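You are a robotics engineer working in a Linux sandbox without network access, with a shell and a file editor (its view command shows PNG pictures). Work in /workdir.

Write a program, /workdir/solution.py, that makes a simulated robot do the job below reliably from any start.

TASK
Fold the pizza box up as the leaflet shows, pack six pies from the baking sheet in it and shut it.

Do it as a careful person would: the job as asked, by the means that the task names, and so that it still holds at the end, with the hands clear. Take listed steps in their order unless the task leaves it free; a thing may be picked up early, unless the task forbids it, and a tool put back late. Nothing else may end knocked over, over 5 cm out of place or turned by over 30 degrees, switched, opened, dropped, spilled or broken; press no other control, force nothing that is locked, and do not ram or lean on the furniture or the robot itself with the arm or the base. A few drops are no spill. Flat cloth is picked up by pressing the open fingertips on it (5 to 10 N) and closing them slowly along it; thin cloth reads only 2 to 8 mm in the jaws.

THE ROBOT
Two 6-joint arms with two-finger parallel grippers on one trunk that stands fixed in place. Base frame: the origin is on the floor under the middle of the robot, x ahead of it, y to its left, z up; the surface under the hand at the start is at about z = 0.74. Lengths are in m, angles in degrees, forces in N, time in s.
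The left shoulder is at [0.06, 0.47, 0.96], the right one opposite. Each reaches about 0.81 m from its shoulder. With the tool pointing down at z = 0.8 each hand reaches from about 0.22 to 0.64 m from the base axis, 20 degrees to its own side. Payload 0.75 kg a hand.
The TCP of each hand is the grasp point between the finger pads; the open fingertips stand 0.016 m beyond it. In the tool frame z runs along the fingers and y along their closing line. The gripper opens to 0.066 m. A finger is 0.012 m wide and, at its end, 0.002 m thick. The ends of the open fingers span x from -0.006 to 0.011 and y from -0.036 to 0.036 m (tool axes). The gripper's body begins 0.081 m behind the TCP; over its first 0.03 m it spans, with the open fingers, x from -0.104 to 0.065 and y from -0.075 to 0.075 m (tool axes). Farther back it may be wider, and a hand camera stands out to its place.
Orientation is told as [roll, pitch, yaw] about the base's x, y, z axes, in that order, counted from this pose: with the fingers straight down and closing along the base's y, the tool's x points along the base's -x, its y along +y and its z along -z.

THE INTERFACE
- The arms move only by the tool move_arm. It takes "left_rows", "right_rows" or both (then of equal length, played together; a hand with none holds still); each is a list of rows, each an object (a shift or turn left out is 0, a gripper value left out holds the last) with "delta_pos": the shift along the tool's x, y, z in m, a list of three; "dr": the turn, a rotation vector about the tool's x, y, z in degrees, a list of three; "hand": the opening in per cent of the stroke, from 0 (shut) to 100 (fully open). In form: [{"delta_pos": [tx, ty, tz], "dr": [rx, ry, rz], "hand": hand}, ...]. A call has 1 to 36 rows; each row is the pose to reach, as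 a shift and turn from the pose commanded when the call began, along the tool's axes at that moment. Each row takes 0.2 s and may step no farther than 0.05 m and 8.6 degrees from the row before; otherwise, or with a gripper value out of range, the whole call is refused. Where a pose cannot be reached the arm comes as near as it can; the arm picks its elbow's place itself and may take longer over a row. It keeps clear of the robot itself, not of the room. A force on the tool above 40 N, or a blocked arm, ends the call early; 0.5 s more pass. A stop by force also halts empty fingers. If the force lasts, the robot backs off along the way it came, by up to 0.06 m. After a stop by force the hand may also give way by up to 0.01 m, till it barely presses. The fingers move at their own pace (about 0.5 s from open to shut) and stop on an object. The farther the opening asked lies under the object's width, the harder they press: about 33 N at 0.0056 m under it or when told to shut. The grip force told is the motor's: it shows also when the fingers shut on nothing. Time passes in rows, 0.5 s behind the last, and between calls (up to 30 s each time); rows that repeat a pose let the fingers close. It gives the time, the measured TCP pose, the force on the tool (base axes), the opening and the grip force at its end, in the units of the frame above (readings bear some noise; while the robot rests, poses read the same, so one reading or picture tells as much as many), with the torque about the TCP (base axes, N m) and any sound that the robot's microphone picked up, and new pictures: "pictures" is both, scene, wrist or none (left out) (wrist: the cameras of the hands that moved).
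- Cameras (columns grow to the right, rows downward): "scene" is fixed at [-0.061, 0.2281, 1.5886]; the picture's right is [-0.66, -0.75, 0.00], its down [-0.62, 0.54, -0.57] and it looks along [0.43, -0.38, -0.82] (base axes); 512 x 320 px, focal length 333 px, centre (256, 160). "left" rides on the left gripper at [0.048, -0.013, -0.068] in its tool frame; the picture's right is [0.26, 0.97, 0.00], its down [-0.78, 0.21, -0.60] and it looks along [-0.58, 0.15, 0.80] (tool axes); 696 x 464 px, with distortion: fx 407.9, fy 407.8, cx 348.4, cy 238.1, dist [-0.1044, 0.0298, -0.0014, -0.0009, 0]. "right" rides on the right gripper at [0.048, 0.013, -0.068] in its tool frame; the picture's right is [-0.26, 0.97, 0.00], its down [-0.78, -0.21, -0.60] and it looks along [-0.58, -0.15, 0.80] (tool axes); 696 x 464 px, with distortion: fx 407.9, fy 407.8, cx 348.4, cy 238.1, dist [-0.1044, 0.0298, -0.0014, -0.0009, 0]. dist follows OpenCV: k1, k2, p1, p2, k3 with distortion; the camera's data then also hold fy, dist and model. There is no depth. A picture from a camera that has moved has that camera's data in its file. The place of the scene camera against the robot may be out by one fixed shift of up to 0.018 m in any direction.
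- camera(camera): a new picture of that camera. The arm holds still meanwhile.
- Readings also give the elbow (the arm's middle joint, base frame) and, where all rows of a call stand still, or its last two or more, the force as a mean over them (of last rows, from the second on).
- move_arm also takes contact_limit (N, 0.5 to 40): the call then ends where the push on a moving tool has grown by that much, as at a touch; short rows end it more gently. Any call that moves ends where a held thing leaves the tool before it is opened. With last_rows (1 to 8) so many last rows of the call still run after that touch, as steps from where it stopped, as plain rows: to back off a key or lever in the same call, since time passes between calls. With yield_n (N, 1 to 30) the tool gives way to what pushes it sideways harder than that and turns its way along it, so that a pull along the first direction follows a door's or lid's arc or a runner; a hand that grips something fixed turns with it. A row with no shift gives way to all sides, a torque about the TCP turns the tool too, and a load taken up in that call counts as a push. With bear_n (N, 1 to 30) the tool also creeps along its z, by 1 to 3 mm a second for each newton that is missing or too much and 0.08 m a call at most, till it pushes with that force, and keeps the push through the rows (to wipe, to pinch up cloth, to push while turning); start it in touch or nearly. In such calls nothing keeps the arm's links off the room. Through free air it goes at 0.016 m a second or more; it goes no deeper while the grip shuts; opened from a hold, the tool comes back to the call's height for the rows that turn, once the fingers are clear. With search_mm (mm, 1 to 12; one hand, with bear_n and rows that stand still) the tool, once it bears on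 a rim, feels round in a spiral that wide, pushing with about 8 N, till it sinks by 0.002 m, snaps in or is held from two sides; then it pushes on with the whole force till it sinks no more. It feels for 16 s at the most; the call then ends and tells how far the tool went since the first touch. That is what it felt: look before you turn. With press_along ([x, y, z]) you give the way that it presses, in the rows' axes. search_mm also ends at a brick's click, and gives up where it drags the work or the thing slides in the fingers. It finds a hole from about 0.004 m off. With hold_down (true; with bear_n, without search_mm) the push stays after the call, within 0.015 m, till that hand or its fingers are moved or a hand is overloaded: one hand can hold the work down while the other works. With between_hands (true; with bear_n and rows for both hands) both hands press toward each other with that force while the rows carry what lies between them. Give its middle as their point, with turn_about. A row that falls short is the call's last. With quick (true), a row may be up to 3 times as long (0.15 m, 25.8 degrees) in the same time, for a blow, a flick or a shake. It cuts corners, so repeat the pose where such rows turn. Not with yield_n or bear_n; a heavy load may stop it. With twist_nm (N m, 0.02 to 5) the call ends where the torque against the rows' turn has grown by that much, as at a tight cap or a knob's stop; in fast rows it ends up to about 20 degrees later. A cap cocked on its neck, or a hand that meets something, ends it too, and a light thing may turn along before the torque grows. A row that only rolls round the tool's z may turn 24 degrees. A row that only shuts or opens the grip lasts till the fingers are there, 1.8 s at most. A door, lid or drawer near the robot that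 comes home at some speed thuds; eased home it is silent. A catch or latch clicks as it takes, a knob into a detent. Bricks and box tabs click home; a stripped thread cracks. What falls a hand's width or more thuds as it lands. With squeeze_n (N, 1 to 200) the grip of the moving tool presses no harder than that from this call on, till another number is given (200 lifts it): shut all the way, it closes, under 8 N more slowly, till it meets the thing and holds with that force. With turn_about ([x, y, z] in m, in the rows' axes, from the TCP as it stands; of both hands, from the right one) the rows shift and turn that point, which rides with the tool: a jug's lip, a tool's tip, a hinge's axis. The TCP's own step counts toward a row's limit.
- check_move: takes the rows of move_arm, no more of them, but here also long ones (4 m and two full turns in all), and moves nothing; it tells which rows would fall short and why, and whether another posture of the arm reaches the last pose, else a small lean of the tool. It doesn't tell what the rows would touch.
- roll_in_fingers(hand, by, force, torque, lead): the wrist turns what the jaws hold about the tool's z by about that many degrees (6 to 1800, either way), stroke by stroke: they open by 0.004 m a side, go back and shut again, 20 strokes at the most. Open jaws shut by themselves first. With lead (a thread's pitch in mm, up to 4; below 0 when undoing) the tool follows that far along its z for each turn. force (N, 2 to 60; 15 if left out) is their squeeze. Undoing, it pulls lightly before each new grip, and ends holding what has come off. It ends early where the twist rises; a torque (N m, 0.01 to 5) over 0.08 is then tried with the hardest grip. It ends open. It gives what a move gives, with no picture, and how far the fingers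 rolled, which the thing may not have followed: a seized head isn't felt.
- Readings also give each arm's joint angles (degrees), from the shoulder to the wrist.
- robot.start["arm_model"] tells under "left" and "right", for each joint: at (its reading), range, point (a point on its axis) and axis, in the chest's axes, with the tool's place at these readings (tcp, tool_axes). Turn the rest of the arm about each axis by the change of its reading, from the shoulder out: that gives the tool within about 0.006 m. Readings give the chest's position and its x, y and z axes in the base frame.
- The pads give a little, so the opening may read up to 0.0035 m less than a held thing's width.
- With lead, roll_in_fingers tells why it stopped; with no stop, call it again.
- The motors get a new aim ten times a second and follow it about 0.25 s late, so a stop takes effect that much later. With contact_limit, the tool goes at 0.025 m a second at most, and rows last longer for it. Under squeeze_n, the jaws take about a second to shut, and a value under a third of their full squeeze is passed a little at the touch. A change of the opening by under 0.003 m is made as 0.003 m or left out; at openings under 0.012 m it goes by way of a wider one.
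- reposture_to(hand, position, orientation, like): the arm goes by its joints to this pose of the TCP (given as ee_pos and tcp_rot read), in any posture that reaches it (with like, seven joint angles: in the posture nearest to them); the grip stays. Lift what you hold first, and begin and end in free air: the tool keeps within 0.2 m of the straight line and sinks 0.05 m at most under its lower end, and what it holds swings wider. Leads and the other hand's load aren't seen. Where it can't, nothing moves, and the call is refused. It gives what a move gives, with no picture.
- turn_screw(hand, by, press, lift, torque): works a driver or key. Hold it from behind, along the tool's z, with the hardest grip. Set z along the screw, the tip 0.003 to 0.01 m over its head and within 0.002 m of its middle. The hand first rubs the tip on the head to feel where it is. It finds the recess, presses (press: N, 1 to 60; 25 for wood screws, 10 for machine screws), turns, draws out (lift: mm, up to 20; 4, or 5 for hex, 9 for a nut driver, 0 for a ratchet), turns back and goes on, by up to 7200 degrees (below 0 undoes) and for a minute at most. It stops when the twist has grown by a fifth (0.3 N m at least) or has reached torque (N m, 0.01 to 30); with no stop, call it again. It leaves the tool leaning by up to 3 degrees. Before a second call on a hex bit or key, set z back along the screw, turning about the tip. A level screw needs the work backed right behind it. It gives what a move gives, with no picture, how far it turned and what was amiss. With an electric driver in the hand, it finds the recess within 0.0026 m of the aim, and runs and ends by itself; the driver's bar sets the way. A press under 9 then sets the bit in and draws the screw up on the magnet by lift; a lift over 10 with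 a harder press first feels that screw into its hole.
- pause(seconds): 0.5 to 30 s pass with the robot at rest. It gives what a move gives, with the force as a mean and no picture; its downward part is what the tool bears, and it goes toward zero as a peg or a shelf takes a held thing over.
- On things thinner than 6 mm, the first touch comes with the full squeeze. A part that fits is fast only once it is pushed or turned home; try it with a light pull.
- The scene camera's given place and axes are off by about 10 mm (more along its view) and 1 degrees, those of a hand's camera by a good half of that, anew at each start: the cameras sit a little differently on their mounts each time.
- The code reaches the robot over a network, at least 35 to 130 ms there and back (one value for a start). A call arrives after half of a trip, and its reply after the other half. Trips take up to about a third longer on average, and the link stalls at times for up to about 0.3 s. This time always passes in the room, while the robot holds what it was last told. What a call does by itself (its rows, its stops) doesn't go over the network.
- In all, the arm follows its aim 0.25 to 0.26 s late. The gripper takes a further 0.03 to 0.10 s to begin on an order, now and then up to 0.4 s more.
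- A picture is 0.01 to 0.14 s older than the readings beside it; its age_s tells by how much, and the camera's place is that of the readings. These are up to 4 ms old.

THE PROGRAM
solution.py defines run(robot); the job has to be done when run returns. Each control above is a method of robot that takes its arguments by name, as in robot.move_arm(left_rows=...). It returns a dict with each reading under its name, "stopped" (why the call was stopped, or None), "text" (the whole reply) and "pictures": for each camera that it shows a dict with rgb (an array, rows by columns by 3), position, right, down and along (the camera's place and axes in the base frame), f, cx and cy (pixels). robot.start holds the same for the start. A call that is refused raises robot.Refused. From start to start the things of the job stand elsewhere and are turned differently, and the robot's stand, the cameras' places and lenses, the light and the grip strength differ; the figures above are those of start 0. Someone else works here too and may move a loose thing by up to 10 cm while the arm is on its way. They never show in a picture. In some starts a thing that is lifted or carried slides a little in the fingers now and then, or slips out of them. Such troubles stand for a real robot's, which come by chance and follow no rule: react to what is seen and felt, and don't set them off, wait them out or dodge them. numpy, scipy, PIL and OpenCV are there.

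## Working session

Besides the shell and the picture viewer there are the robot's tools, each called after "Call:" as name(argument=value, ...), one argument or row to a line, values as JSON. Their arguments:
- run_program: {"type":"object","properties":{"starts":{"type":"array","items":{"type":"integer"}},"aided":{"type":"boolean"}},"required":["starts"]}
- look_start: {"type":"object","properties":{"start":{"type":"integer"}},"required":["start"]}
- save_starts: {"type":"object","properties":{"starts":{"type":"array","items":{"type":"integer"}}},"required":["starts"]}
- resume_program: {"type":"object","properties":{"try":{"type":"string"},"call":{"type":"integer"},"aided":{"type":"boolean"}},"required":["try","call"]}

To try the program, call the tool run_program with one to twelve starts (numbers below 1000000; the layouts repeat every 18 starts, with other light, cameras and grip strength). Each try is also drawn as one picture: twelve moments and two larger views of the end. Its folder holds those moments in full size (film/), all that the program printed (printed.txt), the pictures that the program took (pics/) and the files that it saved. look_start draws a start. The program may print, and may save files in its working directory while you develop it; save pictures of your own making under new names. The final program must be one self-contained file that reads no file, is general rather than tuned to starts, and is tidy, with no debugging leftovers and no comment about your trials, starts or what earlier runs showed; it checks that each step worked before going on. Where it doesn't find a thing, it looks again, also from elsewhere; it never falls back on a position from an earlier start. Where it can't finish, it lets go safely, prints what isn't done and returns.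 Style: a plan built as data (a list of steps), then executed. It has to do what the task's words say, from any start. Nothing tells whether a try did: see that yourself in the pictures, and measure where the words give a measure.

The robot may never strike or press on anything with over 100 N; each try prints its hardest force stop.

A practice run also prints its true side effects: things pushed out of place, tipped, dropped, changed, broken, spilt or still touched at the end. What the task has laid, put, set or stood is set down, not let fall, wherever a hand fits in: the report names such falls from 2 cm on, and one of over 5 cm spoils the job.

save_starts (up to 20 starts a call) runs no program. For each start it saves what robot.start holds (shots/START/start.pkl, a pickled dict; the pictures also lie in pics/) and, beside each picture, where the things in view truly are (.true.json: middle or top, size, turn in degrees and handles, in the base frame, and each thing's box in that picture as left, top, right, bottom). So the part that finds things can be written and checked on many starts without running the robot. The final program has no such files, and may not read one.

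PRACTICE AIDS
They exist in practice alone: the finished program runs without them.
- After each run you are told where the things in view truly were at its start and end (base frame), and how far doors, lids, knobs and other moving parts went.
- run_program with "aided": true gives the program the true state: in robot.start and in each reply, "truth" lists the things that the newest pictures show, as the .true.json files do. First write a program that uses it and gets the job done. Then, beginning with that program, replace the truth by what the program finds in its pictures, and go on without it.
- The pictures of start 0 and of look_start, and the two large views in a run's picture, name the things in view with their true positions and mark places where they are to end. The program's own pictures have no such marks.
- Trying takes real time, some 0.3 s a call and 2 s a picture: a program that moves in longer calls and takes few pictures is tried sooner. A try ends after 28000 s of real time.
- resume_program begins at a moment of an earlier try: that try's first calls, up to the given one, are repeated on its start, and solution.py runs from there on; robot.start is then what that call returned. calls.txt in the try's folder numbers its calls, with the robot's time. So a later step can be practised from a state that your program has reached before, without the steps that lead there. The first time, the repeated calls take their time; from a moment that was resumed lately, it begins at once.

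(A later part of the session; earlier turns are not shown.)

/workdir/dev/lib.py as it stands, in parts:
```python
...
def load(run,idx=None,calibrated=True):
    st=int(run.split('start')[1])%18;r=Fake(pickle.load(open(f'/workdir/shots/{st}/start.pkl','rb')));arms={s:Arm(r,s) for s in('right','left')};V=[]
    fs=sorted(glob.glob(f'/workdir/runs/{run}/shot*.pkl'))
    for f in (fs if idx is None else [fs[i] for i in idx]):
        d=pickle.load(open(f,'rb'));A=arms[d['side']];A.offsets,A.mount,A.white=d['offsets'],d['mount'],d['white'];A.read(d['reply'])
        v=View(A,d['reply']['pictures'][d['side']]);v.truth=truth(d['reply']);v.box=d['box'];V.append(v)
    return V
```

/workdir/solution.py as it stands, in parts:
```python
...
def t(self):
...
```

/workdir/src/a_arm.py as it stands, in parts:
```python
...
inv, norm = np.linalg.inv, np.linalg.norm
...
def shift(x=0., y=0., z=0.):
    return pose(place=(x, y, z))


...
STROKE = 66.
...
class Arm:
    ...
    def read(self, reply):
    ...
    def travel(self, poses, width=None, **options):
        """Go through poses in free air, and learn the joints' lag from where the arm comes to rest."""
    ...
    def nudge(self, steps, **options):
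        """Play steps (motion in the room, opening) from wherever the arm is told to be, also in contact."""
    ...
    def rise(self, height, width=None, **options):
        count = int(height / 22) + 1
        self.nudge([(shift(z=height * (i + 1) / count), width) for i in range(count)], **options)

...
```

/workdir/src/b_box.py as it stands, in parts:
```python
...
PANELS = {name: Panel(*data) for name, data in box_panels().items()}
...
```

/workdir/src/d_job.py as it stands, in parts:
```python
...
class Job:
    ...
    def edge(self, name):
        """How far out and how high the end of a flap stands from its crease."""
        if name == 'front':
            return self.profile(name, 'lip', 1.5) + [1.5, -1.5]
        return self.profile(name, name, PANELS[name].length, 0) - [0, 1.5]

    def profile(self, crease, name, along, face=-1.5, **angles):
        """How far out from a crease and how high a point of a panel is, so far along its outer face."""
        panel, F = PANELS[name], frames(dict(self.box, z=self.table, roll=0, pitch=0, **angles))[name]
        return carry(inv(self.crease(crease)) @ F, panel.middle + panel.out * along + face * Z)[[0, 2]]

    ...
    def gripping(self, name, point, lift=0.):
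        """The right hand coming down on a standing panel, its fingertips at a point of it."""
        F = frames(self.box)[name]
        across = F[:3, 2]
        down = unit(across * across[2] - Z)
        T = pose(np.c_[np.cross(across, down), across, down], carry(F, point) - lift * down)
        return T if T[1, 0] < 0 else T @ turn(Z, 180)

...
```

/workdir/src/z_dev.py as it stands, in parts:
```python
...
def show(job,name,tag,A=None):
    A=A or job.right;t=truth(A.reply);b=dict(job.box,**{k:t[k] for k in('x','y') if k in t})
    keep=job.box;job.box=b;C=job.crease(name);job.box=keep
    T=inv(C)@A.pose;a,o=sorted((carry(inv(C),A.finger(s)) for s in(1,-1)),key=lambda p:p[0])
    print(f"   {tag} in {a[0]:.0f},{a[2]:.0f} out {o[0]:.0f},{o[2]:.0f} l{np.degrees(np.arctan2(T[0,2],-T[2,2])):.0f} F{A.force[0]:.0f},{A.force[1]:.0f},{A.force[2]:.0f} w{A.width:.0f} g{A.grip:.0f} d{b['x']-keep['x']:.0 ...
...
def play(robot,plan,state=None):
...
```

```bash
cd /workdir; cat src/d_job.py src/z_dev.py exp/e1.py; cat build.sh
```

```text
# ------------------------------------------------------------------ the job

ON_TABLE = dict(z=1.5, roll=.3, pitch=.3)
CREASES = {     # where a flap is pinched along its crease, and the way the camera looks meanwhile
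    'far side': (60, Y), 'near side': (70, Y), 'lip': (0, X), 'front': (0, X), 'flap': (0, X), 'far wing': (0, -Y), 'near wing': (0, -Y)}

ROLL = [        # angles of front wall, top and inner wall; the outer fingertip's distance from the crease; the push
    (72, 9, 90, 32, 6), (91, 10, 92, 12, 6), (92, 12, 112, 5, 7), (92, 14, 132, 2, 9), (92, 45, 121, 0, 12), (92, 88, 90, -1, 12)]


def astride(C, sign, inset, height, lean, width=STROKE):
    """The hand with one fingertip so far short of C's origin, and the other one out along C's x."""
    return C @ shift(-inset, 0, height) @ turn(Y, -lean) @ shift(width / 2) @ turn(Z, 90 * sign) @ DOWN


class Job:
    def __init__(self, robot):
        self.robot, self.left, self.right = robot, Arm(robot, 'left'), Arm(robot, 'right')
        self.box = self.table = None

    # -------------------------------------------------------------- looking

    def survey(self):
        """Find the blank, and with it how the arms and their cameras truly stand."""
        self.left.swing(PARK['left'])
        for _ in range(3):
            series = []
            for arm in (self.right, self.left):
                series.append([])
                for place in SURVEY[arm.side]:
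                    arm.swing(hand_at(*place))
                    series[-1].append(View(arm, arm.shoot()))
                arm.swing(PARK[arm.side])
            self.box = calibrate(series)
            if self.box:
                self.table = self.box['z']
                return
        raise Trouble('the blank was not found')

    def locate(self, views, hinges):
        """Fit the box to the pictures, starting from what is known. Gives the share of its lines that fit, and the box."""
        known = dict(self.box, z=self.table, roll=0, pitch=0)
        hinges = {**{name: 8 for name in list(PANELS)[1:] if known[name] > 12}, **hinges}
        spread, results = dict(x=10, y=10, yaw=3, **hinges), []
        rough = climb(views, known, spread)
        for start in [rough] + [climb(views, dict(rough, x=rough['x'] + x, y=rough['y'] + y), dict(spread, x=1, y=1))
                                for x, y in ((0, 8), (0, -8), (8, 0), (-8, 0))]:
            box, share, _ = fit(views, start, start, dict(spread, **ON_TABLE))
            results.append((share + 2 * np.mean([view.overlap(box) for view in views]), share, box))
        _, share, box = max(results, key=lambda result: result[0])
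        return share, dict(box, **{name: max(box[name], 0.) for name in hinges})

    def look(self, arm, T, hinges={}):
        """Bring the box's place and its angles up to date with a picture from T."""
        arm.swing(T)
        view = View(arm, arm.shoot())
        share, self.box = self.locate([view], hinges)
        report(self, view, self.box, share, hinges)     # DEV

    def level(self):
        return box_pose(dict(self.box, z=self.table, roll=0, pitch=0))

    def overview(self, end, hinges={}):
        """Look along the box toward its front (end 1) or its back (-1)."""
        self.look(self.right, self.level() @ hand_at(0, -20 * end, 165, 90 * end), hinges)

    def crease(self, name, along=0.):
        """A frame on the table under a crease of a panel lying flat: x points out over the flap."""
        panel = PANELS[name]
        F = frames(dict(self.box, z=self.table, roll=0, pitch=0))[panel.parent]
        out = F[:3, :3] @ panel.out
        return shift(*carry(F, panel.middle + along * panel.axis - 1.5 * Z)) @ turn(Z, np.degrees(np.arctan2(out[1], out[0])))

    def edge(self, name):
        """How far out and how high the end of a flap stands from its crease."""
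        if name == 'front':
            return self.profile(name, 'lip', 1.5) + [1.5, -1.5]
        return self.profile(name, name, PANELS[name].length, 0) - [0, 1.5]

    def profile(self, crease, name, along, face=-1.5, **angles):
        """How far out from a crease and how high a point of a panel is, so far along its outer face."""
        panel, F = PANELS[name], frames(dict(self.box, z=self.table, roll=0, pitch=0, **angles))[name]
        return carry(inv(self.crease(crease)) @ F, panel.middle + panel.out * along + face * Z)[[0, 2]]

    # -------------------------------------------------------------- folding with one hand

    def over(self, name, height, lean=0., inset=7., width=STROKE):
        """The right hand open above a flap, one fingertip inside the crease; and which finger that is."""
        along, way = CREASES[name]
        C = self.crease(name, along)
        sign = np.sign(C[:3, 1] @ box_pose(self.box)[:3, :3] @ way)
        return astride(C, sign, inset, height, lean, width), sign

    def inspect(self, name, spread=4):
        self.look(self.right, self.over(name, 125)[0], {name: spread})

    def straddle(self, name, lean):
        """Set one fingertip lightly on the card inside the crease, the other low beyond the flap."""
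        arm, out = self.right, self.edge(name)[0]
        width = min(out + 15, STROKE)
        inset = (width - out) / 2
        if name == 'front':     # come down clear of the inner wall, then draw the box along by it
            clear = max(self.profile(name, 'lip', 48)[0] - out, 0) + 3
            arm.travel([self.over(name, height, lean, inset - clear, width)[0] for height in (120, 60, 25)], width)
            inset += 4
        else:
            arm.travel([self.over(name, height, lean, inset, width)[0] for height in (70, 22)], width)
        arm.settle(self.over(name, 6 + (name == 'front'), lean, inset, width)[0], width, step=8, angle=5)
        arm.bear(5, [STILL] * 4)
        show(self, name, 'touch')     # DEV

    def bent(self, name, angle, held=False):
        """Note that a crease has been bent that far: it keeps about six tenths of it."""
        self.box[name] = max(self.box[name], .6 * angle - 9 * (not held))

    def pry(self, name, hold=0):
        """Pinch the flap between its edge and its crease, and roll the hand over the fingertip in the crease."""
        arm, C, sign = self.right, self.crease(name), self.over(name, 0)[1]
        (out, high), axis, inward, start = self.edge(name), C[:3, 1], -C[:3, 0], self.box[name]
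        span, roll = out - 1.4 - .06 * high, min(52, 82 - start)
        self.straddle(name, -3 if high < 8 else -1)
        arm.bear(5, [(shift(*2 * inward), span)] * 4, 2 * inward)
        show(self, name, 'span')     # DEV
        arm.bear(11, [STILL] * 4, 3 * inward)
        arm.bear(17, [STILL] * 4, 4 * inward)
        arm.bear(17, [(shift(), span - 7)] * 5, 4 * inward, squeeze_n=14)
        show(self, name, 'close')     # DEV
        marks = [0, 4, 10, 17, 24, 32, 42, roll]
        for before, after in zip(marks, marks[1:]):
            if arm.grip < 3 and start < 18:
                break
            self.bent(name, start + before + 2)
            arm.bear(17, [(about(arm.finger(sign), axis, (before - after) * t), None) for t in ramp(3)], 4 * inward,
                     squeeze_n=min(15 + before / 4, 20))
            if 0: show(self, name, 'r')     # DEV
        else:
            if hold:
                arm.read(self.robot.pause(seconds=hold))
            self.bent(name, start + roll, hold > 0)
        show(self, name, 'roll')     # DEV
        arm.ease([(shift(z=6 * t), arm.width + 12 * t) for t in ramp(3)])
        arm.rise(100)

    def overbend(self, name, angle):
        """Hold the card down well inside the crease, and push the flap over to that angle with the other finger."""
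        arm, C, sign = self.right, self.crease(name), self.over(name, 0)[1]
        out, lean = self.edge(name)[0], 42
        inset = min(STROKE - out - 5, .86 * PANELS[name].length)
        width = min(inset + out + 8, STROKE)
        arm.travel([self.over(name, height, 0, inset, width)[0] for height in (100, 60, 22)], width)
        arm.settle(self.over(name, 6, 2, inset, width)[0], width, step=8)
        arm.press(17)
        show(self, name, 'press')     # DEV
        arm.pivot(17, sign, -C[:3, 1], 10, inset + 6)
        arm.pivot(17, sign, -C[:3, 1], lean - 12)
        show(self, name, 'lean')     # DEV
        for _ in range(4):
            out, _, high = carry(inv(C), arm.finger(-sign)) - 1.5 * Z
            slant = np.radians(180 - angle)
            gap = (out * np.sin(slant) + high * np.cos(slant) - 1.5) / np.sin(slant + np.radians(lean))
            if gap < 1.5 or arm.width < 12:
                break
            arm.pivot(17, sign, Z, 0, max(arm.width - np.clip(gap, 3.2, 13), 8))
            show(self, name, 'over')     # DEV
        arm.read(self.robot.pause(seconds=12))
        self.bent(name, angle, True)
        arm.pivot(17, sign, Z, 0, inset + 12)
        arm.pivot(17, sign, C[:3, 1], lean - 8)
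        show(self, name, 'back')     # DEV
        arm.ease([(shift(z=8 * t), None) for t in ramp(3)])
        arm.rise(90)

    def raise_flap(self, name, goal):
        """Bend a flap up from flat till it keeps that angle."""
        for _ in range(6):
            self.inspect(name)
            if self.box[name] >= goal:
                return
            self.pry(name) if self.box[name] < 31 else self.overbend(name, goal / .6 + 10)
        raise Trouble(f'the {name} does not stay up')

    def gripping(self, name, point, lift=0.):
        """The right hand coming down on a standing panel, its fingertips at a point of it."""
        F = frames(self.box)[name]
        across = F[:3, 2]
        down = unit(across * across[2] - Z)
        T = pose(np.c_[np.cross(across, down), across, down], carry(F, point) - lift * down)
        return T if T[1, 0] < 0 else T @ turn(Z, 180)

    def move_box(self, x, y, yaw):
        """Take the box by its far side and set it square at that place."""
        arm = self.right
        for _ in range(3):
            if np.hypot(self.box['x'] - x, self.box['y'] - y) < 10 and abs(self.box['yaw'] - yaw) < 3:
                return
            spot = (128, -40, 0)
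            arm.travel([self.gripping('far side', spot, 60), self.gripping('far side', spot)], 44)
            arm.nudge([(shift(), 0)] * 4, squeeze_n=200)
            goal = dict(self.box, x=x, y=y, yaw=yaw)
            motion = box_pose(goal) @ inv(box_pose(self.box))
            arm.travel([motion @ arm.pose], step=15, angle=3)
            self.box = goal
            arm.nudge([(shift(), 30)] * 3)
            arm.rise(70)
            self.inspect('far side')
        raise Trouble('the box does not move to its place')

    def fold_ear(self, name):
        """Hold the base down with one fingertip in the corner, and sweep the ear in with the other finger."""
        arm, panel = self.right, PANELS[name]
        sx, sy = np.sign(panel.middle[:2])
        self.overview(sy)
        for _ in range(3):
            C = self.level() @ shift(87 * sx - 3 * (sx < 0), 86 * sy) @ turn(Z, 90 * sy - 47 * sx * sy)
            arm.travel([astride(C, -sy, 0, height, 3) for height in (110, 55, 22)], STROKE)
            arm.settle(astride(C, -sy, 0, 6, 3), STROKE, step=8)
            arm.press(19)
            show(self, name, 'press')     # DEV
            for angle, width in ((17, 52), (30, 34), (43, 20), (0, 8)):
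                arm.pivot(19, -sy, sx * sy * Z, angle, width)
            show(self, name, 'turn')     # DEV
            arm.read(self.robot.pause(seconds=10))
            arm.pivot(19, -sy, Z, 0, 50)
            show(self, name, 'open')     # DEV
            arm.ease([(shift(z=8 * t), None) for t in ramp(3)])
            arm.rise(100)
            self.box[name] = 72
            self.overview(sy, {name: 8})
            if self.box[name] > 55:
                return
        raise Trouble(f'the {name} does not stay in')

    def roll_over(self):
        """Press the inner wall over the ears with one fingertip, then pinch the double wall till its tabs click."""
        arm, C, sign = self.right, self.crease('front'), self.over('front', 0)[1]
        before = np.array([self.box['front'], self.box['top'], self.box['lip'], 54])

        def stop(stage, force, lift=0.):
            out, high = self.profile('front', 'lip', 36, **dict(zip(('front', 'top', 'lip'), stage)))
            width = min(stage[3] - out, STROKE)
            return astride(C, sign, -out - 1, high + lift, 0, width), width, C[:3, :3] @ [0, 0, -force]

        arm.travel([stop(before, 0, 40)[0]], stop(before, 0)[1])
        arm.settle(stop(before, 0, 10)[0])
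        for *after, force in ROLL:
            arm.follow([stop(before + (after - before) * t, force) for t in ramp(6)], step=5, squeeze_n=200)
            show(self, 'front', 'roll')     # DEV
            before = np.array(after)
        arm.nudge([(shift(), 0)] * 5)
        show(self, 'front', 'shut')     # DEV
        arm.nudge([(shift(), 40)] * 4)
        show(self, 'front', 'open')     # DEV
        arm.rise(90)


# ---- development only
import pickle, time
np.set_printoptions(suppress=True,linewidth=200,precision=1)
NAMES={'left side':'far side','right side':'near side','left front ear':'far front ear','right front ear':'near front ear','left back ear':'far back ear','right back ear':'near back ear','front wall':'front','wall top':'top','inner wall':'lip','back wall':'back','lid':'lid','lid flap':'flap','left lid wing':'far wing','right lid wing':'near wing'}
def truth(r):
    o={}
    for t in r.get('truth',[]):
        if t['name']=='pizza box': o.update(x=t['centre'][0]*1000,y=t['centre'][1]*1000,z=t['centre'][2]*1000-1.5,yaw=t['yaw']%360-180,tilt=t['tilt'])
        elif 'now' in t: o[NAMES[t['name'][10:]]]=t['now']
    return o
SHOTS=[]
_shoot=Arm.shoot
def _logged(s,*a):
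    shot=_shoot(s,*a)
    pickle.dump(dict(reply=s.reply,side=s.side,offsets=s.offsets,mount=s.mount,white=s.white,box=dict(JOB[0].box) if JOB and JOB[0].box else None),open('shot%03d.pkl'%len(SHOTS),'wb'));SHOTS.append(0)
    return shot
Arm.shoot=_logged
JOB=[];VERBOSE=0;QUIET=0;WATCH=[]
def report(job,view,box,share,hinges):
    t=truth(view.arm.reply)
    d=np.array([box[k]-t[k] for k in('x','y','z','yaw')]) if 'x' in t else ''
    if not QUIET or share<.5: print(f" look{len(SHOTS)-1} sh{share:.2f} ov{view.overlap(box):.2f} at {box['x']:.0f},{box['y']:.0f},{box['yaw']:.0f} err{d}",*[f"{k}={box[k]:.0f}/{t.get(k)}" for k in hinges])
def show(job,name,tag,A=None):
    A=A or job.right;t=truth(A.reply);b=dict(job.box,**{k:t[k] for k in('x','y') if k in t})
    keep=job.box;job.box=b;C=job.crease(name);job.box=keep
    T=inv(C)@A.pose;a,o=sorted((carry(inv(C),A.finger(s)) for s in(1,-1)),key=lambda p:p[0])
    print(f"   {tag} in {a[0]:.0f},{a[2]:.0f} out {o[0]:.0f},{o[2]:.0f} l{np.degrees(np.arctan2(T[0,2],-T[2,2])):.0f} F{A.force[0]:.0f},{A.force[1]:.0f},{A.force[2]:.0f} w{A.width:.0f} g{A.grip:.0f} d{b['x']-keep['x']:.0f},{b['y']-keep['y']:.0f},{t.get('yaw',0)-keep['yaw']:.0f} {'t%.0f '%t['tilt'] if t.get('tilt') else ''}a{t.get(name)}",*[f"{k}={t.get(k)}" for k in WATCH],(A.reply['stopped'] or '')[30:60])
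class Counted:
    def __init__(s,robot,n): s.robot,s.n,s.start,s.Refused=robot,n,robot.start,robot.Refused
    def __getattr__(s,k):
        def f(**a):
            s.n+=1;r=getattr(s.robot,k)(**a)
            known=('t:','left_','right_','chest','stops so far','left joints allow','right joints allow')
            notes=[l for l in r['text'].split('\n') if l and not l.startswith(known)]
            with open('log.pkl','ab') as o: pickle.dump(dict(n=s.n,call=k,args=a,notes=notes,reply={k:v for k,v in r.items() if k not in('pictures',)},cmd={A.side:A.command for A in (JOB[0].left,JOB[0].right)} if JOB else None),o)
            if notes and VERBOSE: print('   #',s.n,' | '.join(notes)[:VERBOSE])
            return r
        return f
def play(robot,plan,state=None):
    d=pickle.load(open(state,'rb')) if state else {'n':0}
    if state:
        robot.start.setdefault('arm_model',d['start']['arm_model']);robot.start['pictures']=d['start']['pictures']
    R=Counted(robot,d['n']);job=Job(R);JOB.append(job)
    if state:
        job.__dict__.update(d['job'])
        for A in (job.left,job.right): A.__dict__.update(d[A.side])
    for step,*args in plan:
        print('==',step if isinstance(step,str) else step.__name__,*args,'@',R.n)
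        f=getattr(job,step) if isinstance(step,str) else lambda *a:step(job,*a)
        try: f(*args)
        except Trouble as e: print('TROUBLE',e);break
        pickle.dump(dict(n=R.n,start=d.get('start',robot.start),job={k:v for k,v in job.__dict__.items() if k not in('robot','left','right')},
            **{A.side:{k:v for k,v in A.__dict__.items() if k!='robot'} for A in(job.left,job.right)}),open(f'state{R.n}.pkl','wb'))
    print('== end @',R.n)
def watch(job,*a): WATCH[:]=a
def t(self):
        arm, C, sign = self.right, self.crease('front'), self.over('front', 0)[1]
        before = np.array([self.box['front'], self.box['top'], self.box['lip'], 54])
        def stop(stage, force, lift=0.):
            out, high = self.profile('front', 'lip', 36, **dict(zip(('front', 'top', 'lip'), stage)))
            width = min(stage[3] - out, STROKE)
            return astride(C, sign, -out - 1, high + lift, 0, width), width, C[:3, :3] @ [0, 0, -force]
        arm.travel([stop(before, 0, 40)[0]], stop(before, 0)[1])
        arm.settle(stop(before, 0, 10)[0])
        for *after, force in ROLL[:5]:
            arm.follow([stop(before + (after - before) * t, force) for t in ramp(6)], step=5, squeeze_n=200)
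            before = np.array(after)
        show(self, 'front', 'roll')
        arm.nudge([(shift(), 0)] * 5)
        show(self, 'front', 'shut')
        for f in (10,18,24,30):
            arm.bear(f,[(shift(),0)]*3,squeeze_n=200 if f<20 else 25)
            show(self, 'front', 'bear%d'%f)
        arm.bear(22,[(about(arm.pose[:3,3],C[:3,1],-10*t),None) for t in ramp(4)])
        show(self, 'front', 'lean')
        arm.bear(22,[(about(arm.pose[:3,3],C[:3,1],20*t),None) for t in ramp(6)])
        show(self, 'front', 'lean')
def run(robot):
    global VERBOSE
    VERBOSE=70
    play(robot,[(watch,'top','lip'),(t,)],'/workdir/runs/034_start0/state491.pkl')
#!/bin/sh
# build.sh [experiment.py] : solution.py with the development helpers
cd /workdir; cat src/[a-y]_*.py src/z_dev.py "$@" > solution.py; python3 -c "import ast;ast.parse(open('solution.py').read())"
```

View /workdir/start0/pics/000_scene.png

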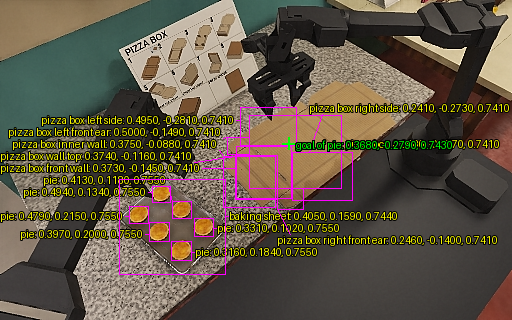

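```bash
cd /workdir; python3 - <<'E'
import re
p='src/d_job.py';s=open(p).read()
s=s.replace("'lip': (0, X), 'front'","'lip': (0, X), 'top': (0, X), 'front'")
s=s.replace("""        if name == 'front':
            return self.profile(name, 'lip', 1.5) + [1.5, -1.5]
        return self.profile(name, name, PANELS[name].length, 0) - [0, 1.5]
""","""        if name == 'front':
            return self.profile(name, 'top', 1.5) + [1.5, -1.5]
        end = 'lip' if name == 'top' else name
        return self.profile(name, end, PANELS[end].length, 0) - [0, 1.5]
""")
s=s.replace("""        inset = min(STROKE - out - 5, .86 * PANELS[name].length)
        width = min(inset + out + 8, STROKE)
""","""        inset = min(STROKE - out - 5, .86 * norm(self.edge(name)))
        width, angle = min(inset + out + 8, STROKE), min(angle, 75 + 2 * inset)
""")
open(p,'w').write(s)
E
cat > exp/e1.py <<'E'
def run(robot):
    global VERBOSE
    VERBOSE=70
    play(robot,[(watch,'lip','front'),('raise_flap','top',70),(watch,),('raise_flap','far side',84),('raise_flap','near side',84)],'/workdir/runs/026_start0/state148.pkl')
E
./build.sh exp/e1.py; python3 -c "
import pickle;d=pickle.load(open('/workdir/runs/026_start0/state148.pkl','rb'));print({k:round(float(v),1) for k,v in d['job']['box'].items()})"; ls runs | tail -3
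```

```text
{'x': 392.3, 'y': -274.5, 'z': 740.3, 'roll': 0.1, 'pitch': 0.1, 'yaw': -5.3, 'front': 0.0, 'top': 0.0, 'lip': 0.0, 'back': 0.0, 'lid': 0.0, 'flap': 0.0, 'far side': 76.9, 'far front ear': 0.0, 'far back ear': 0.0, 'far wing': 0.0, 'near side': 76.0, 'near front ear': 0.0, 'near back ear': 0.0, 'near wing': 0.0}
033_start0
034_start0
035_start0
```

Call:
resume_program(
  try="026_start0",
  call=148,
  aided=true,
)

```text
start 0: the program crashed; ended at 268 s after 0 calls; force stops 2, the hardest at 65 N; side effects: none; picture: runs/036_start0/film.png
truly, at the start (base frame, m): pizza box middle [0.368, -0.277, 0.741], turned 178.0 degrees; pie middle [0.316, 0.184, 0.755], turned -74.0 degrees; pizza box inside top [0.368, -0.279, 0.743], turned 178.0 degrees; pie middle [0.413, 0.118, 0.755], turned 138.0 degrees; pie middle [0.479, 0.215, 0.755], turned -148.0 degrees; pie middle [0.331, 0.102, 0.755], turned 175.0 degrees; pie middle [0.494, 0.134, 0.755], turned 101.0 degrees; pie middle [0.397, 0.2, 0.755], turned -111.0 degrees; baking sheet middle [0.405, 0.159, 0.744], turned 101.0 degrees; pizza box front wall middle [0.373, -0.145, 0.741], turned to -0.0 degrees (shut 90.0, open 0.0); pizza box wall top middle [0.374, -0.116, 0.741], turned to -0.0 degrees (shut 90.0, open 0.0); pizza box right front ear middle [0.246, -0.14, 0.741], turned to -0.0 degrees (shut 90.0, open 0.0); pizza box inner wall middle [0.375, -0.088, 0.741], turned to 0.0 degrees (shut 90.0, open 0.0); pizza box right side middle [0.241, -0.273, 0.741], turned to 0.0 degrees (shut 90.0, open 0.0); pizza box left front ear middle [0.5, -0.149, 0.741], turned to -0.0 degrees (shut 90.0, open 0.0); pizza box left side middle [0.495, -0.281, 0.741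], turned to 0.0 degrees (shut 90.0, open 0.0)
truly, at the end (base frame, m): pizza box middle [0.389, -0.278, 0.742], turned 174.0 degrees; pie middle [0.316, 0.184, 0.755], turned -74.0 degrees; pizza box inside top [0.389, -0.28, 0.743], turned 174.0 degrees; pie middle [0.413, 0.118, 0.755], turned 138.0 degrees; pie middle [0.479, 0.215, 0.755], turned -148.0 degrees; pie middle [0.331, 0.102, 0.755], turned 175.0 degrees; pie middle [0.494, 0.134, 0.755], turned 101.0 degrees; pie middle [0.397, 0.2, 0.755], turned -111.0 degrees; pizza box right side middle [0.283, -0.268, 0.767], turned to 79.4 degrees (shut 90.0, open 0.0); pizza box right front ear middle [0.296, -0.136, 0.767], turned to -0.4 degrees (shut 90.0, open 0.0); pizza box front wall middle [0.402, -0.147, 0.742], turned to 0.3 degrees (shut 90.0, open 0.0); pizza box wall top middle [0.405, -0.118, 0.742], turned to 0.1 degrees (shut 90.0, open 0.0); pizza box right back ear middle [0.27, -0.399, 0.767], turned to -0.2 degrees (shut 90.0, open 0.0); pizza box inner wall middle [0.408, -0.09, 0.742], turned to 0.2 degrees (shut 90.0, open 0.0); pizza box back wall middle [0.376, -0.41, 0.742], turned to -0.0 degrees (shut 90.0, open 0.0); pizza box left side middle [0.497, -0.289, 0.766], turned to 74.9 degrees (shut 90.0, open 0.0)
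truly, parts that move: pizza box front wall turns from 90 (shut) to 0 (open) degrees: -0 at the start, -0.1 to 0.3 on the way, 0.3 at the end; pizza box wall top turns from 90 (shut) to 0 (open) degrees: -0 at the start, -0 to 0.2 on the way, 0.1 at the end; pizza box right front ear turns from 90 (shut) to 0 (open) degrees: -0 at the start, -0.4 to 0.1 on the way, -0.4 at the end; pizza box inner wall turns from 90 (shut) to 0 (open) degrees: 0 at the start, 0 to 0.2 on the way, 0.2 at the end; pizza box right side turns from 90 (shut) to 0 (open) degrees: 0 at the start, 0 to 133.7 on the way, 79.4 at the end; pizza box left front ear turns from 90 (shut) to 0 (open) degrees: -0 at the start, -0 to -0 on the way, -0 at the end; pizza box left side turns from 90 (shut) to 0 (open) degrees: 0 at the start, 0 to 75.9 on the way, 74.9 at the end; pizza box left back ear turns from 90 (shut) to 0 (open) degrees: 0 at the start, 0 to 0 on the way, 0 at the end
Traceback (most recent call last):
  File "solution.py", line 975, in run
    play(robot,[(watch,'lip','front'),('raise_flap','top',70),(watch,),('raise_flap','far side',84),('raise_flap','near side',84)],'/workdir/runs/026_start0/state148.pkl')
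                 ^^^^^
NameError: name 'watch' is not defined
```

```bash
cd /workdir; echo 'def watch(job,*a): WATCH[:]=a' >> src/z_dev.py; ./build.sh exp/e1.py; cat dev/fake.py | head -40
```

```text
# kinematic stand-in: checks the code paths and the reach, with stored pictures
from lib import *
exec(open('/workdir/solution.py').read())
import os;os.makedirs('/tmp/fk',exist_ok=True);os.chdir('/tmp/fk')
class Robot:
    class Refused(Exception): pass
    def __init__(s):
        s.start=pickle.load(open('/workdir/shots/0/start.pkl','rb'));s.A={k:Arm(s,k) for k in('left','right')};s.r=dict(s.start);s.low=[]
    def put(s,side,T,w=None):
        A=s.A[side];q=A.inverse(T@TIP,A.q)
        if apart(A.forward(q),T@TIP)[0]>1 or (q<A.range[:,0]).any() or (q>A.range[:,1]).any() or q[2]<15: print('!! reach',side,T[:3,3],q)
        if abs(q-A.q).max()>25 and w!='j': print('!! jump',side,A.q,q)
        A.q=q;s.r=dict(s.r);s.r[side+'_ee_pos']=T[:3,3]/1000;s.r[side+'_tcp_rot']=Rot.from_matrix((T@DOWN)[:3,:3]).as_euler('xyz',degrees=True);s.r[side+'_joint angles']=np.insert(q,2,0)
        if w is not None and w!='j': s.r[side+'_gripper_width']=max(w*.00066,.002)
    def move_arm(s,**a):
        for side in s.A:
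            rows=a.get(side+'_rows',[]);assert len(rows)<=36;T=s.A[side].forward(s.A[side].q)@inv(TIP);P=np.eye(4)
            for r in rows:
                D=twist(np.r_[r['dr'],np.array(r['delta_pos'])*1000]);f,t=apart(P,D);assert f<50 and t<8.6,(f,t);P=D;s.put(side,T@D,r.get('hand'))
        return s.r
    def reposture_to(s,hand,position,orientation,like):
        s.A[hand].q=np.array(like)[JOINTS];s.put(hand,pose(Rot.from_euler('xyz',orientation,degrees=True).as_matrix(),np.array(position)*1000)@DOWN,'j');return s.r
    def pause(s,seconds): return s.r
def survey(s): s.box=flat_box(368,-277,-2);s.table=740
def look(s,arm,T,hinges={}): arm.swing(T)
Job.survey=survey;Job.look=look;show=lambda *a:0
if __name__=='__main__': run(Robot())
```

Call:
resume_program(
  try="026_start0",
  call=148,
  aided=true,
)

```text
start 0: the program ran to its end; ended at 502 s after 109 calls; force stops 0; side effects: none; picture: runs/037_start0/film.png
truly, at the start (base frame, m): pizza box middle [0.368, -0.277, 0.741], turned 178.0 degrees; pie middle [0.316, 0.184, 0.755], turned -74.0 degrees; pizza box inside top [0.368, -0.279, 0.743], turned 178.0 degrees; pie middle [0.413, 0.118, 0.755], turned 138.0 degrees; pie middle [0.479, 0.215, 0.755], turned -148.0 degrees; pie middle [0.331, 0.102, 0.755], turned 175.0 degrees; pie middle [0.494, 0.134, 0.755], turned 101.0 degrees; pie middle [0.397, 0.2, 0.755], turned -111.0 degrees; baking sheet middle [0.405, 0.159, 0.744], turned 101.0 degrees; pizza box front wall middle [0.373, -0.145, 0.741], turned to -0.0 degrees (shut 90.0, open 0.0); pizza box wall top middle [0.374, -0.116, 0.741], turned to -0.0 degrees (shut 90.0, open 0.0); pizza box right front ear middle [0.246, -0.14, 0.741], turned to -0.0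 degrees (shut 90.0, open 0.0); pizza box inner wall middle [0.375, -0.088, 0.741], turned to 0.0 degrees (shut 90.0, open 0.0); pizza box right side middle [0.241, -0.273, 0.741], turned to 0.0 degrees (shut 90.0, open 0.0); pizza box left front ear middle [0.5, -0.149, 0.741], turned to -0.0 degrees (shut 90.0, open 0.0); pizza box left side middle [0.495, -0.281, 0.741], turned to 0.0 degrees (shut 90.0, open 0.0)
truly, at the end (base frame, m): pizza box middle [0.367, -0.296, 0.742], turned 176.0 degrees; pie middle [0.316, 0.184, 0.755], turned -74.0 degrees; pie middle [0.413, 0.118, 0.755], turned 138.0 degrees; pie middle [0.479, 0.215, 0.755], turned -148.0 degrees; pie middle [0.331, 0.102, 0.755], turned 175.0 degrees; pie middle [0.494, 0.134, 0.755], turned 101.0 degrees; pie middle [0.397, 0.2, 0.755], turned -111.0 degrees; pizza box right front ear middle [0.268, -0.156, 0.767], turned to -12.9 degrees (shut 90.0, open 0.0); pizza box right side middle [0.265, -0.288, 0.767], turned to 88.0 degrees (shut 90.0, open 0.0); pizza box inner wall middle [0.38, -0.128, 0.767], turned to 78.9 degrees (shut 90.0, open 0.0); pizza box front wall middle [0.377, -0.164, 0.742], turned to 0.3 degrees (shut 90.0, open 0.0); pizza box wall top middle [0.379, -0.135, 0.742], turned to 1.3 degrees (shut 90.0, open 0.0); pizza box right back ear middle [0.248, -0.418, 0.767], turned to -13.0 degrees (shut 90.0, open 0.0); pizza box left side middle [0.469, -0.304, 0.767], turned to 88.0 degrees (shut 90.0, open 0.0); pizza box left front ear middle [0.485, -0.173, 0.767], turned to -11.9 degrees (shut 90.0, open 0.0); pizza box back wall middle [0.357, -0.428, 0.742], turned to -0.0 degrees (shut 90.0, open 0.0)
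truly, parts that move: pizza box front wall turns from 90 (shut) to 0 (open) degrees: -0 at the start, -2.3 to 1 on the way, 0.3 at the end; pizza box wall top turns from 90 (shut) to 0 (open) degrees: -0 at the start, -4.5 to 12.4 on the way, 1.3 at the end; pizza box right front ear turns from 90 (shut) to 0 (open) degrees: -0 at the start, -27.8 to -0 on the way, -12.9 at the end; pizza box inner wall turns from 90 (shut) to 0 (open) degrees: 0 at the start, 0 to 133.1 on the way, 78.9 at the end; pizza box right side turns from 90 (shut) to 0 (open) degrees: 0 at the start, 0 to 147.8 on the way, 88 at the end; pizza box left front ear turns from 90 (shut) to 0 (open) degrees: -0 at the start, -28 to -0 on the way, -11.9 at the end; pizza box left side turns from 90 (shut) to 0 (open) degrees: 0 at the start, 0 to 148.2 on the way, 88 at the end; pizza box right back ear turns from 90 (shut) to 0 (open) degrees: -0.2 at the start, -27.8 to -0.2 on the way, -13 at the end
18.1 front=-0.0 
   roll in 9,4 out 37,37 l49 F-1,3,21 w43 g0 d-1,-10,-0 a1.5 lip=68.2 front=-0.1 
 look2 sh0.54 ov0.97 at 380,-276,-5 err[ 1.5  4.2 -0.4  0.4] top=31/-1.3
   press in -10,3 out 55,5 l2 F5,7,19 w65 g0 d-2,-4,-0 a0.1 lip=32.7 front=-0.0 
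   lean in -9,3 out 5,16 l41 F-5,-2,24 w19 g0 d-2,-4,-0 a12.1 lip=109.4 front=-0.1 
   over in -9,4 out 3,14 l41 F0,2,20 w16 g0 d-2,-4,-0 a10.2 lip=116.5 front=-0.0 
   back in -8,3 out 17,7 l8 F-2,1,23 w26 g0 d-2,-4,-0 a3.0 lip=82.2 front=-0.1 
 look3 sh0.51 ov0.96 at 372,-288,-4 err[-4.4  1.3 -0.9  1.1] top=65/1.4
   press in -38,3 out 27,5 l2 F2,3,18 w66 g0 d4,-1,-1 a1.4 lip=69.8 front=-0.0 
   lean in -39,4 out -7,31 l41 F-6,-2,24 w42 g0 d4,-1,-1 a7.5 lip=116.0 front=0.0 
   over in -38,4 out -15,23 l40 F-2,1,19 w30 g0 d4,-1,-1 a8.4 lip=132.5 front=-0.0 
   back in -37,3 out 11,10 l8 F-4,0,23 w49 g0 d4,-1,-1 a2.0 lip=91.2 front=-0.0 
 look4 sh0.56 ov0.98 at 373,-294,-4 err[ 0.3  1.9 -0.3 -0.2] top=73/1.4
== watch @ 217
== raise_flap far side 84 @ 217
 look5 sh0.77 ov0.99 at 375,-292,-4 err[ 1.9  3.9 -1.4  0. ] far side=76/74.5
   press in -42,3 out 23,5 l2 F3,1,20 w66 g0 d-3,-4,-0 a74.5 
   lean in -43,4 out -7,36 l41 F-5,2,31 w48 g0 d-3,-4,-0 a111.4 
   over in -41,4 out -15,26 l41 F5,3,20 w34 g0 d-4,-5,-0 a125.6 
   # 228 stopped in row 5 (right hand): the held thing left the tool; the comma
   over in -35,7 out -19,22 l42 F-0,1,3 w22 g3 d-5,-5,-0 a136.5  the held thing left the tool;
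   over in -36,7 out -20,20 l41 F8,3,12 w20 g8 d-5,-5,-1 a140.1 
   over in -36,6 out -21,19 l42 F3,-0,23 w19 g8 d-5,-5,-1 a141.6 
   back in -36,3 out 18,11 l8 F-0,-4,24 w55 g0 d-8,-6,-0 a88.1 
 look6 sh0.61 ov0.95 at 366,-294,-3 err[-0.   3.1 -0.7  0.7] far side=95/88.0
== raise_flap near side 84 @ 237
 look7 sh0.58 ov0.98 at 366,-292,-4 err[-0.1  4.7 -0.6 -0.2] near side=79/78.9
   press in -43,3 out 17,5 l2 F-3,-2,19 w60 g0 d0,-5,0 a78.9 
   lean in -43,4 out -8,36 l42 F-4,-5,20 w48 g0 d-1,-4,0 a111.6 
   over in -41,4 out -17,26 l42 F-11,-9,21 w33 g0 d-1,-4,0 a127.1 
   over in -39,4 out -23,19 l42 F-10,-6,18 w22 g8 d0,-4,0 a142.7 
   # 249 stopped in row 2 (right hand): the held thing left the tool; the comma
   over in -36,7 out -23,19 l43 F1,0,7 w17 g4 d0,-4,0 a143.3  the held thing left the tool;
   over in -36,7 out -24,19 l43 F-4,-3,17 w17 g8 d0,-4,0 a144.6 
   back in -38,3 out 16,11 l9 F-6,-2,21 w54 g0 d0,-4,0 a88.0 
 look8 sh0.34 ov0.96 at 366,-291,-4 err[-0.8  4.6 -0.6 -0.2] near side=100/88.0
== end @ 257
```

```bash
cd /workdir; head -22 runs/037_start0/printed.txt
```

```text
== watch lip front @ 148
== raise_flap top 70 @ 148
 look0 sh0.52 ov0.97 at 390,-274,-5 err[ 1.4  4.  -0.2  0.7] top=2/0.1
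   touch in -3,3 out 62,-0 l-3 F-1,-0,11 w65 g0 d-1,-4,-1 a0.1 lip=0.2 front=0.3 
   span in 5,3 out 58,-0 l-3 F6,9,8 w53 g2 d-1,-7,0 a0.2 lip=0.4 front=-0.0 
   close in 6,3 out 58,-0 l-3 F6,12,17 w52 g12 d-2,-8,0 a0.1 lip=0.5 front=-0.0 
   roll in 10,5 out 41,38 l47 F-3,6,21 w46 g8 d-2,-10,0 a5.3 lip=46.1 front=-0.1 
 look1 sh0.55 ov0.97 at 384,-283,-7 err[-0.1  3.2  2.   0.3] top=15/-1.3
   touch in -5,3 out 61,1 l-1 F-1,-2,12 w66 g0 d0,-4,-0 a0.0 lip=17.9 front=-0.0 
   span in 3,2 out 55,2 l-1 F6,7,5 w52 g6 d0,-5,-0 a0.1 lip=18.2 front=-0.0 
   close in 4,2 out 54,1 l-1 F4,7,18 w51 g13 d0,-7,-0 a0.1 lip=18.1 front=-0.0 
   roll in 9,4 out 37,37 l49 F-1,3,21 w43 g0 d-1,-10,-0 a1.5 lip=68.2 front=-0.1 
 look2 sh0.54 ov0.97 at 380,-276,-5 err[ 1.5  4.2 -0.4  0.4] top=31/-1.3
   press in -10,3 out 55,5 l2 F5,7,19 w65 g0 d-2,-4,-0 a0.1 lip=32.7 front=-0.0 
   lean in -9,3 out 5,16 l41 F-5,-2,24 w19 g0 d-2,-4,-0 a12.1 lip=109.4 front=-0.1 
   over in -9,4 out 3,14 l41 F0,2,20 w16 g0 d-2,-4,-0 a10.2 lip=116.5 front=-0.0 
   back in -8,3 out 17,7 l8 F-2,1,23 w26 g0 d-2,-4,-0 a3.0 lip=82.2 front=-0.1 
 look3 sh0.51 ov0.96 at 372,-288,-4 err[-4.4  1.3 -0.9  1.1] top=65/1.4
   press in -38,3 out 27,5 l2 F2,3,18 w66 g0 d4,-1,-1 a1.4 lip=69.8 front=-0.0 
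   lean in -39,4 out -7,31 l41 F-6,-2,24 w42 g0 d4,-1,-1 a7.5 lip=116.0 front=0.0 
   over in -38,4 out -15,23 l40 F-2,1,19 w30 g0 d4,-1,-1 a8.4 lip=132.5 front=-0.0 
   back in -37,3 out 11,10 l8 F-4,0,23 w49 g0 d4,-1,-1 a2.0 lip=91.2 front=-0.0 
```

```bash
cd /workdir; cat dev/log.py; python3 - <<'E'
import pickle,sys
sys.path.insert(0,'dev')
f=open('runs/037_start0/log.pkl','rb')
L=[]
while 1:
    try:L.append(pickle.load(f))
    except EOFError:break
for l in L[:19]:
    r=l['reply'];t={x['name'][10:]:x.get('now') for x in r.get('truth',[]) if 'now' in x}
    b=[x['centre'] for x in r.get('truth',[]) if x['name']=='pizza box']
    print(l['n'],l['call'],'w%.1f g%.1f'%(r['right_gripper_width']*1e3,r['right_grip_force']),r['right_force'],r['right_tcp_rot'],t.get('wall top'),t.get('inner wall'),b)
E
```

```text
import pickle,sys,numpy as np
np.set_printoptions(suppress=True,linewidth=200,precision=1)
def calls(run):
    f=open(f'/workdir/runs/{run}/log.pkl','rb')
    while 1:
        try: yield pickle.load(f)
        except EOFError: return
if __name__=='__main__':
    a,b=(int(sys.argv[2]),int(sys.argv[3])) if len(sys.argv)>2 else (0,0);s=sys.argv[4] if len(sys.argv)>4 else 'right'
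    for d in calls(sys.argv[1]):
        r=d['reply'];o={k:v for k,v in d['args'].items() if k in('bear_n','squeeze_n','contact_limit')}
        if a<=d['n']<=b: print(d['n'],d['call'][:4],len(d['args'].get(s+'_rows',[])),*[f'{k[0]}{v:.0f}' for k,v in o.items()],np.array(r[s+'_ee_pos'])*1000,np.array(r[s+'_tcp_rot']),'F',np.array(r[s+'_force']).round(),'w%.1f g%.0f'%(r[s+'_gripper_width']*1000,r[s+'_grip_force']),[n[:110] for n in d['notes']] or '')
        elif not b and d['notes']: print(d['n'],[n[:140] for n in d['notes']])
149 reposture_to w65.9 g0.1 [-5.8, -6.3, 0.4] [-2.2, -0.2, -2.4] 0.1 0.2 [[0.389, -0.278, 0.742]]
150 move_arm w65.9 g0.1 [-4.8, -3.9, -0.1] [-2.2, -0.2, -2.7] 0.1 0.2 [[0.389, -0.278, 0.742]]
151 move_arm w65.9 g0.2 [0.4, 0.8, 2.7] [-4.5, -0.5, -2.3] 0.1 0.2 [[0.389, -0.278, 0.742]]
152 move_arm w65.9 g0.1 [-0.1, 1.0, 1.3] [-4.6, -0.4, -2.6] 0.1 0.2 [[0.389, -0.278, 0.742]]
153 move_arm w65.2 g0.0 [-0.9, -0.4, 10.6] [-4.6, -0.6, -2.6] 0.1 0.2 [[0.389, -0.278, 0.742]]
154 move_arm w52.9 g2.2 [6.5, 8.6, 7.6] [-4.5, -0.7, -2.7] 0.2 0.4 [[0.389, -0.281, 0.742]]
155 move_arm w52.9 g2.5 [2.9, 6.4, 10.7] [-4.6, -0.8, -2.9] 0.2 0.4 [[0.389, -0.281, 0.742]]
156 move_arm w53.3 g2.4 [7.7, 11.5, 15.0] [-4.5, -0.8, -2.9] 0.2 0.4 [[0.389, -0.281, 0.742]]
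157 move_arm w51.8 g11.7 [6.3, 11.6, 16.9] [-4.6, -0.9, -3.0] 0.1 0.5 [[0.388, -0.282, 0.742]]
158 move_arm w51.1 g15.3 [6.0, 11.5, 18.8] [-1.3, -0.9, -2.9] 0.3 3.9 [[0.388, -0.282, 0.742]]
159 move_arm w51.1 g14.3 [6.6, 10.8, 18.3] [4.7, -0.8, -2.8] 2.4 8.0 [[0.388, -0.282, 0.742]]
160 move_arm w51.1 g14.1 [5.7, 10.2, 17.6] [11.4, -0.5, -2.6] 5.9 11.2 [[0.388, -0.282, 0.742]]
161 move_arm w50.8 g13.7 [4.9, 9.3, 18.8] [18.3, -0.3, -2.4] 9.4 14.7 [[0.388, -0.282, 0.742]]
162 move_arm w50.8 g12.7 [5.2, 9.1, 18.7] [26.3, 0.1, -2.0] 9.9 22.5 [[0.388, -0.282, 0.742]]
163 move_arm w49.3 g8.0 [1.3, 6.4, 17.7] [36.5, -0.1, -1.2] 10.0 32.5 [[0.388, -0.282, 0.741]]
164 move_arm w45.7 g7.5 [-2.9, 5.5, 21.0] [47.0, -0.6, -0.9] 5.3 46.1 [[0.388, -0.284, 0.742]]
165 move_arm w56.9 g0.1 [-2.0, 2.3, 1.9] [47.4, -0.5, -0.8] -1.4 18.8 [[0.389, -0.286, 0.742]]
166 move_arm w58.0 g0.2 [1.6, 0.4, -5.0] [46.5, 1.1, -2.4] -4.5 18.8 [[0.384, -0.29, 0.807]]
167 reposture_to w57.6 g0.0 [-4.9, -6.0, -0.1] [-2.1, 0.0, -3.0] -1.3 17.9 [[0.384, -0.286, 0.742]]
```

```bash
cd /workdir
python3 - <<'E'
p='src/d_job.py';s=open(p).read()
s=s.replace("if known[name] > 12}","if abs(known[name]) > 8}")
s=s.replace("{name: max(box[name], 0.) for name in hinges})","{name: max(box[name], 0.) for name in hinges if 'ear' not in name})")
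s=s.replace("""    def move_box(self""","""    def square(self, name):
        \"\"\"Set a side upright between the fingers.\"\"\"
        arm, spot = self.right, np.array([120 * np.sign(PANELS[name].middle[0]), 40, 0])
        arm.travel([self.gripping(name, spot, 70), self.gripping(name, spot)], 30)
        self.box[name] = 94
        arm.travel([self.gripping(name, spot)] * 4, 0, squeeze_n=200)
        show(self, name, 'square')     # DEV
        arm.nudge([(shift(), 24)] * 3)
        arm.rise(70)
        self.box[name] = 88
        show(self, name, 'free')     # DEV

    def move_box(self""")
open(p,'w').write(s)
E
cat > exp/e1.py <<'E'
def fix(job):
    job.box.update({'top':1,'lip':79,'far side':88,'near side':88,**{k:-12 for k in PANELS if 'ear' in k[-3:]}})
def run(robot):
    global VERBOSE
    VERBOSE=70
    play(robot,[(fix,),('move_box',407,-271,3),(watch,'far side','near side'),('fold_ear','far back ear'),('fold_ear','near back ear'),('fold_ear','far front ear'),('fold_ear','near front ear'),
      (watch,'top','lip','far front ear','near front ear'),('inspect','front'),('pry','front',10),('inspect','front'),('pry','front',10),('inspect','front'),('square','far side'),('square','near side'),('inspect','front')],'/workdir/runs/037_start0/state257.pkl')
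E
./build.sh exp/e1.py; cd dev; python3 fake.py 2>&1 | tail; cd ..; python3 - <<'E'
import json
for t in json.load(open('shots/0/pics/'+[f for f in __import__('os').listdir('shots/0/pics') if 'scene' in f and 'true' in f][0])):
    if 'box' in t['name']: print({k:v for k,v in t.items() if k not in('box',)})
E
```

```text
== watch top lip far front ear near front ear @ 328
== inspect front @ 328
== pry front 10 @ 329
== inspect front @ 339
== pry front 10 @ 340
== inspect front @ 349
== square far side @ 350
== square near side @ 354
== inspect front @ 358
== end @ 359Traceback (most recent call last):
  File "<stdin>", line 3, in <module>
TypeError: string indices must be integers, not 'str'
```

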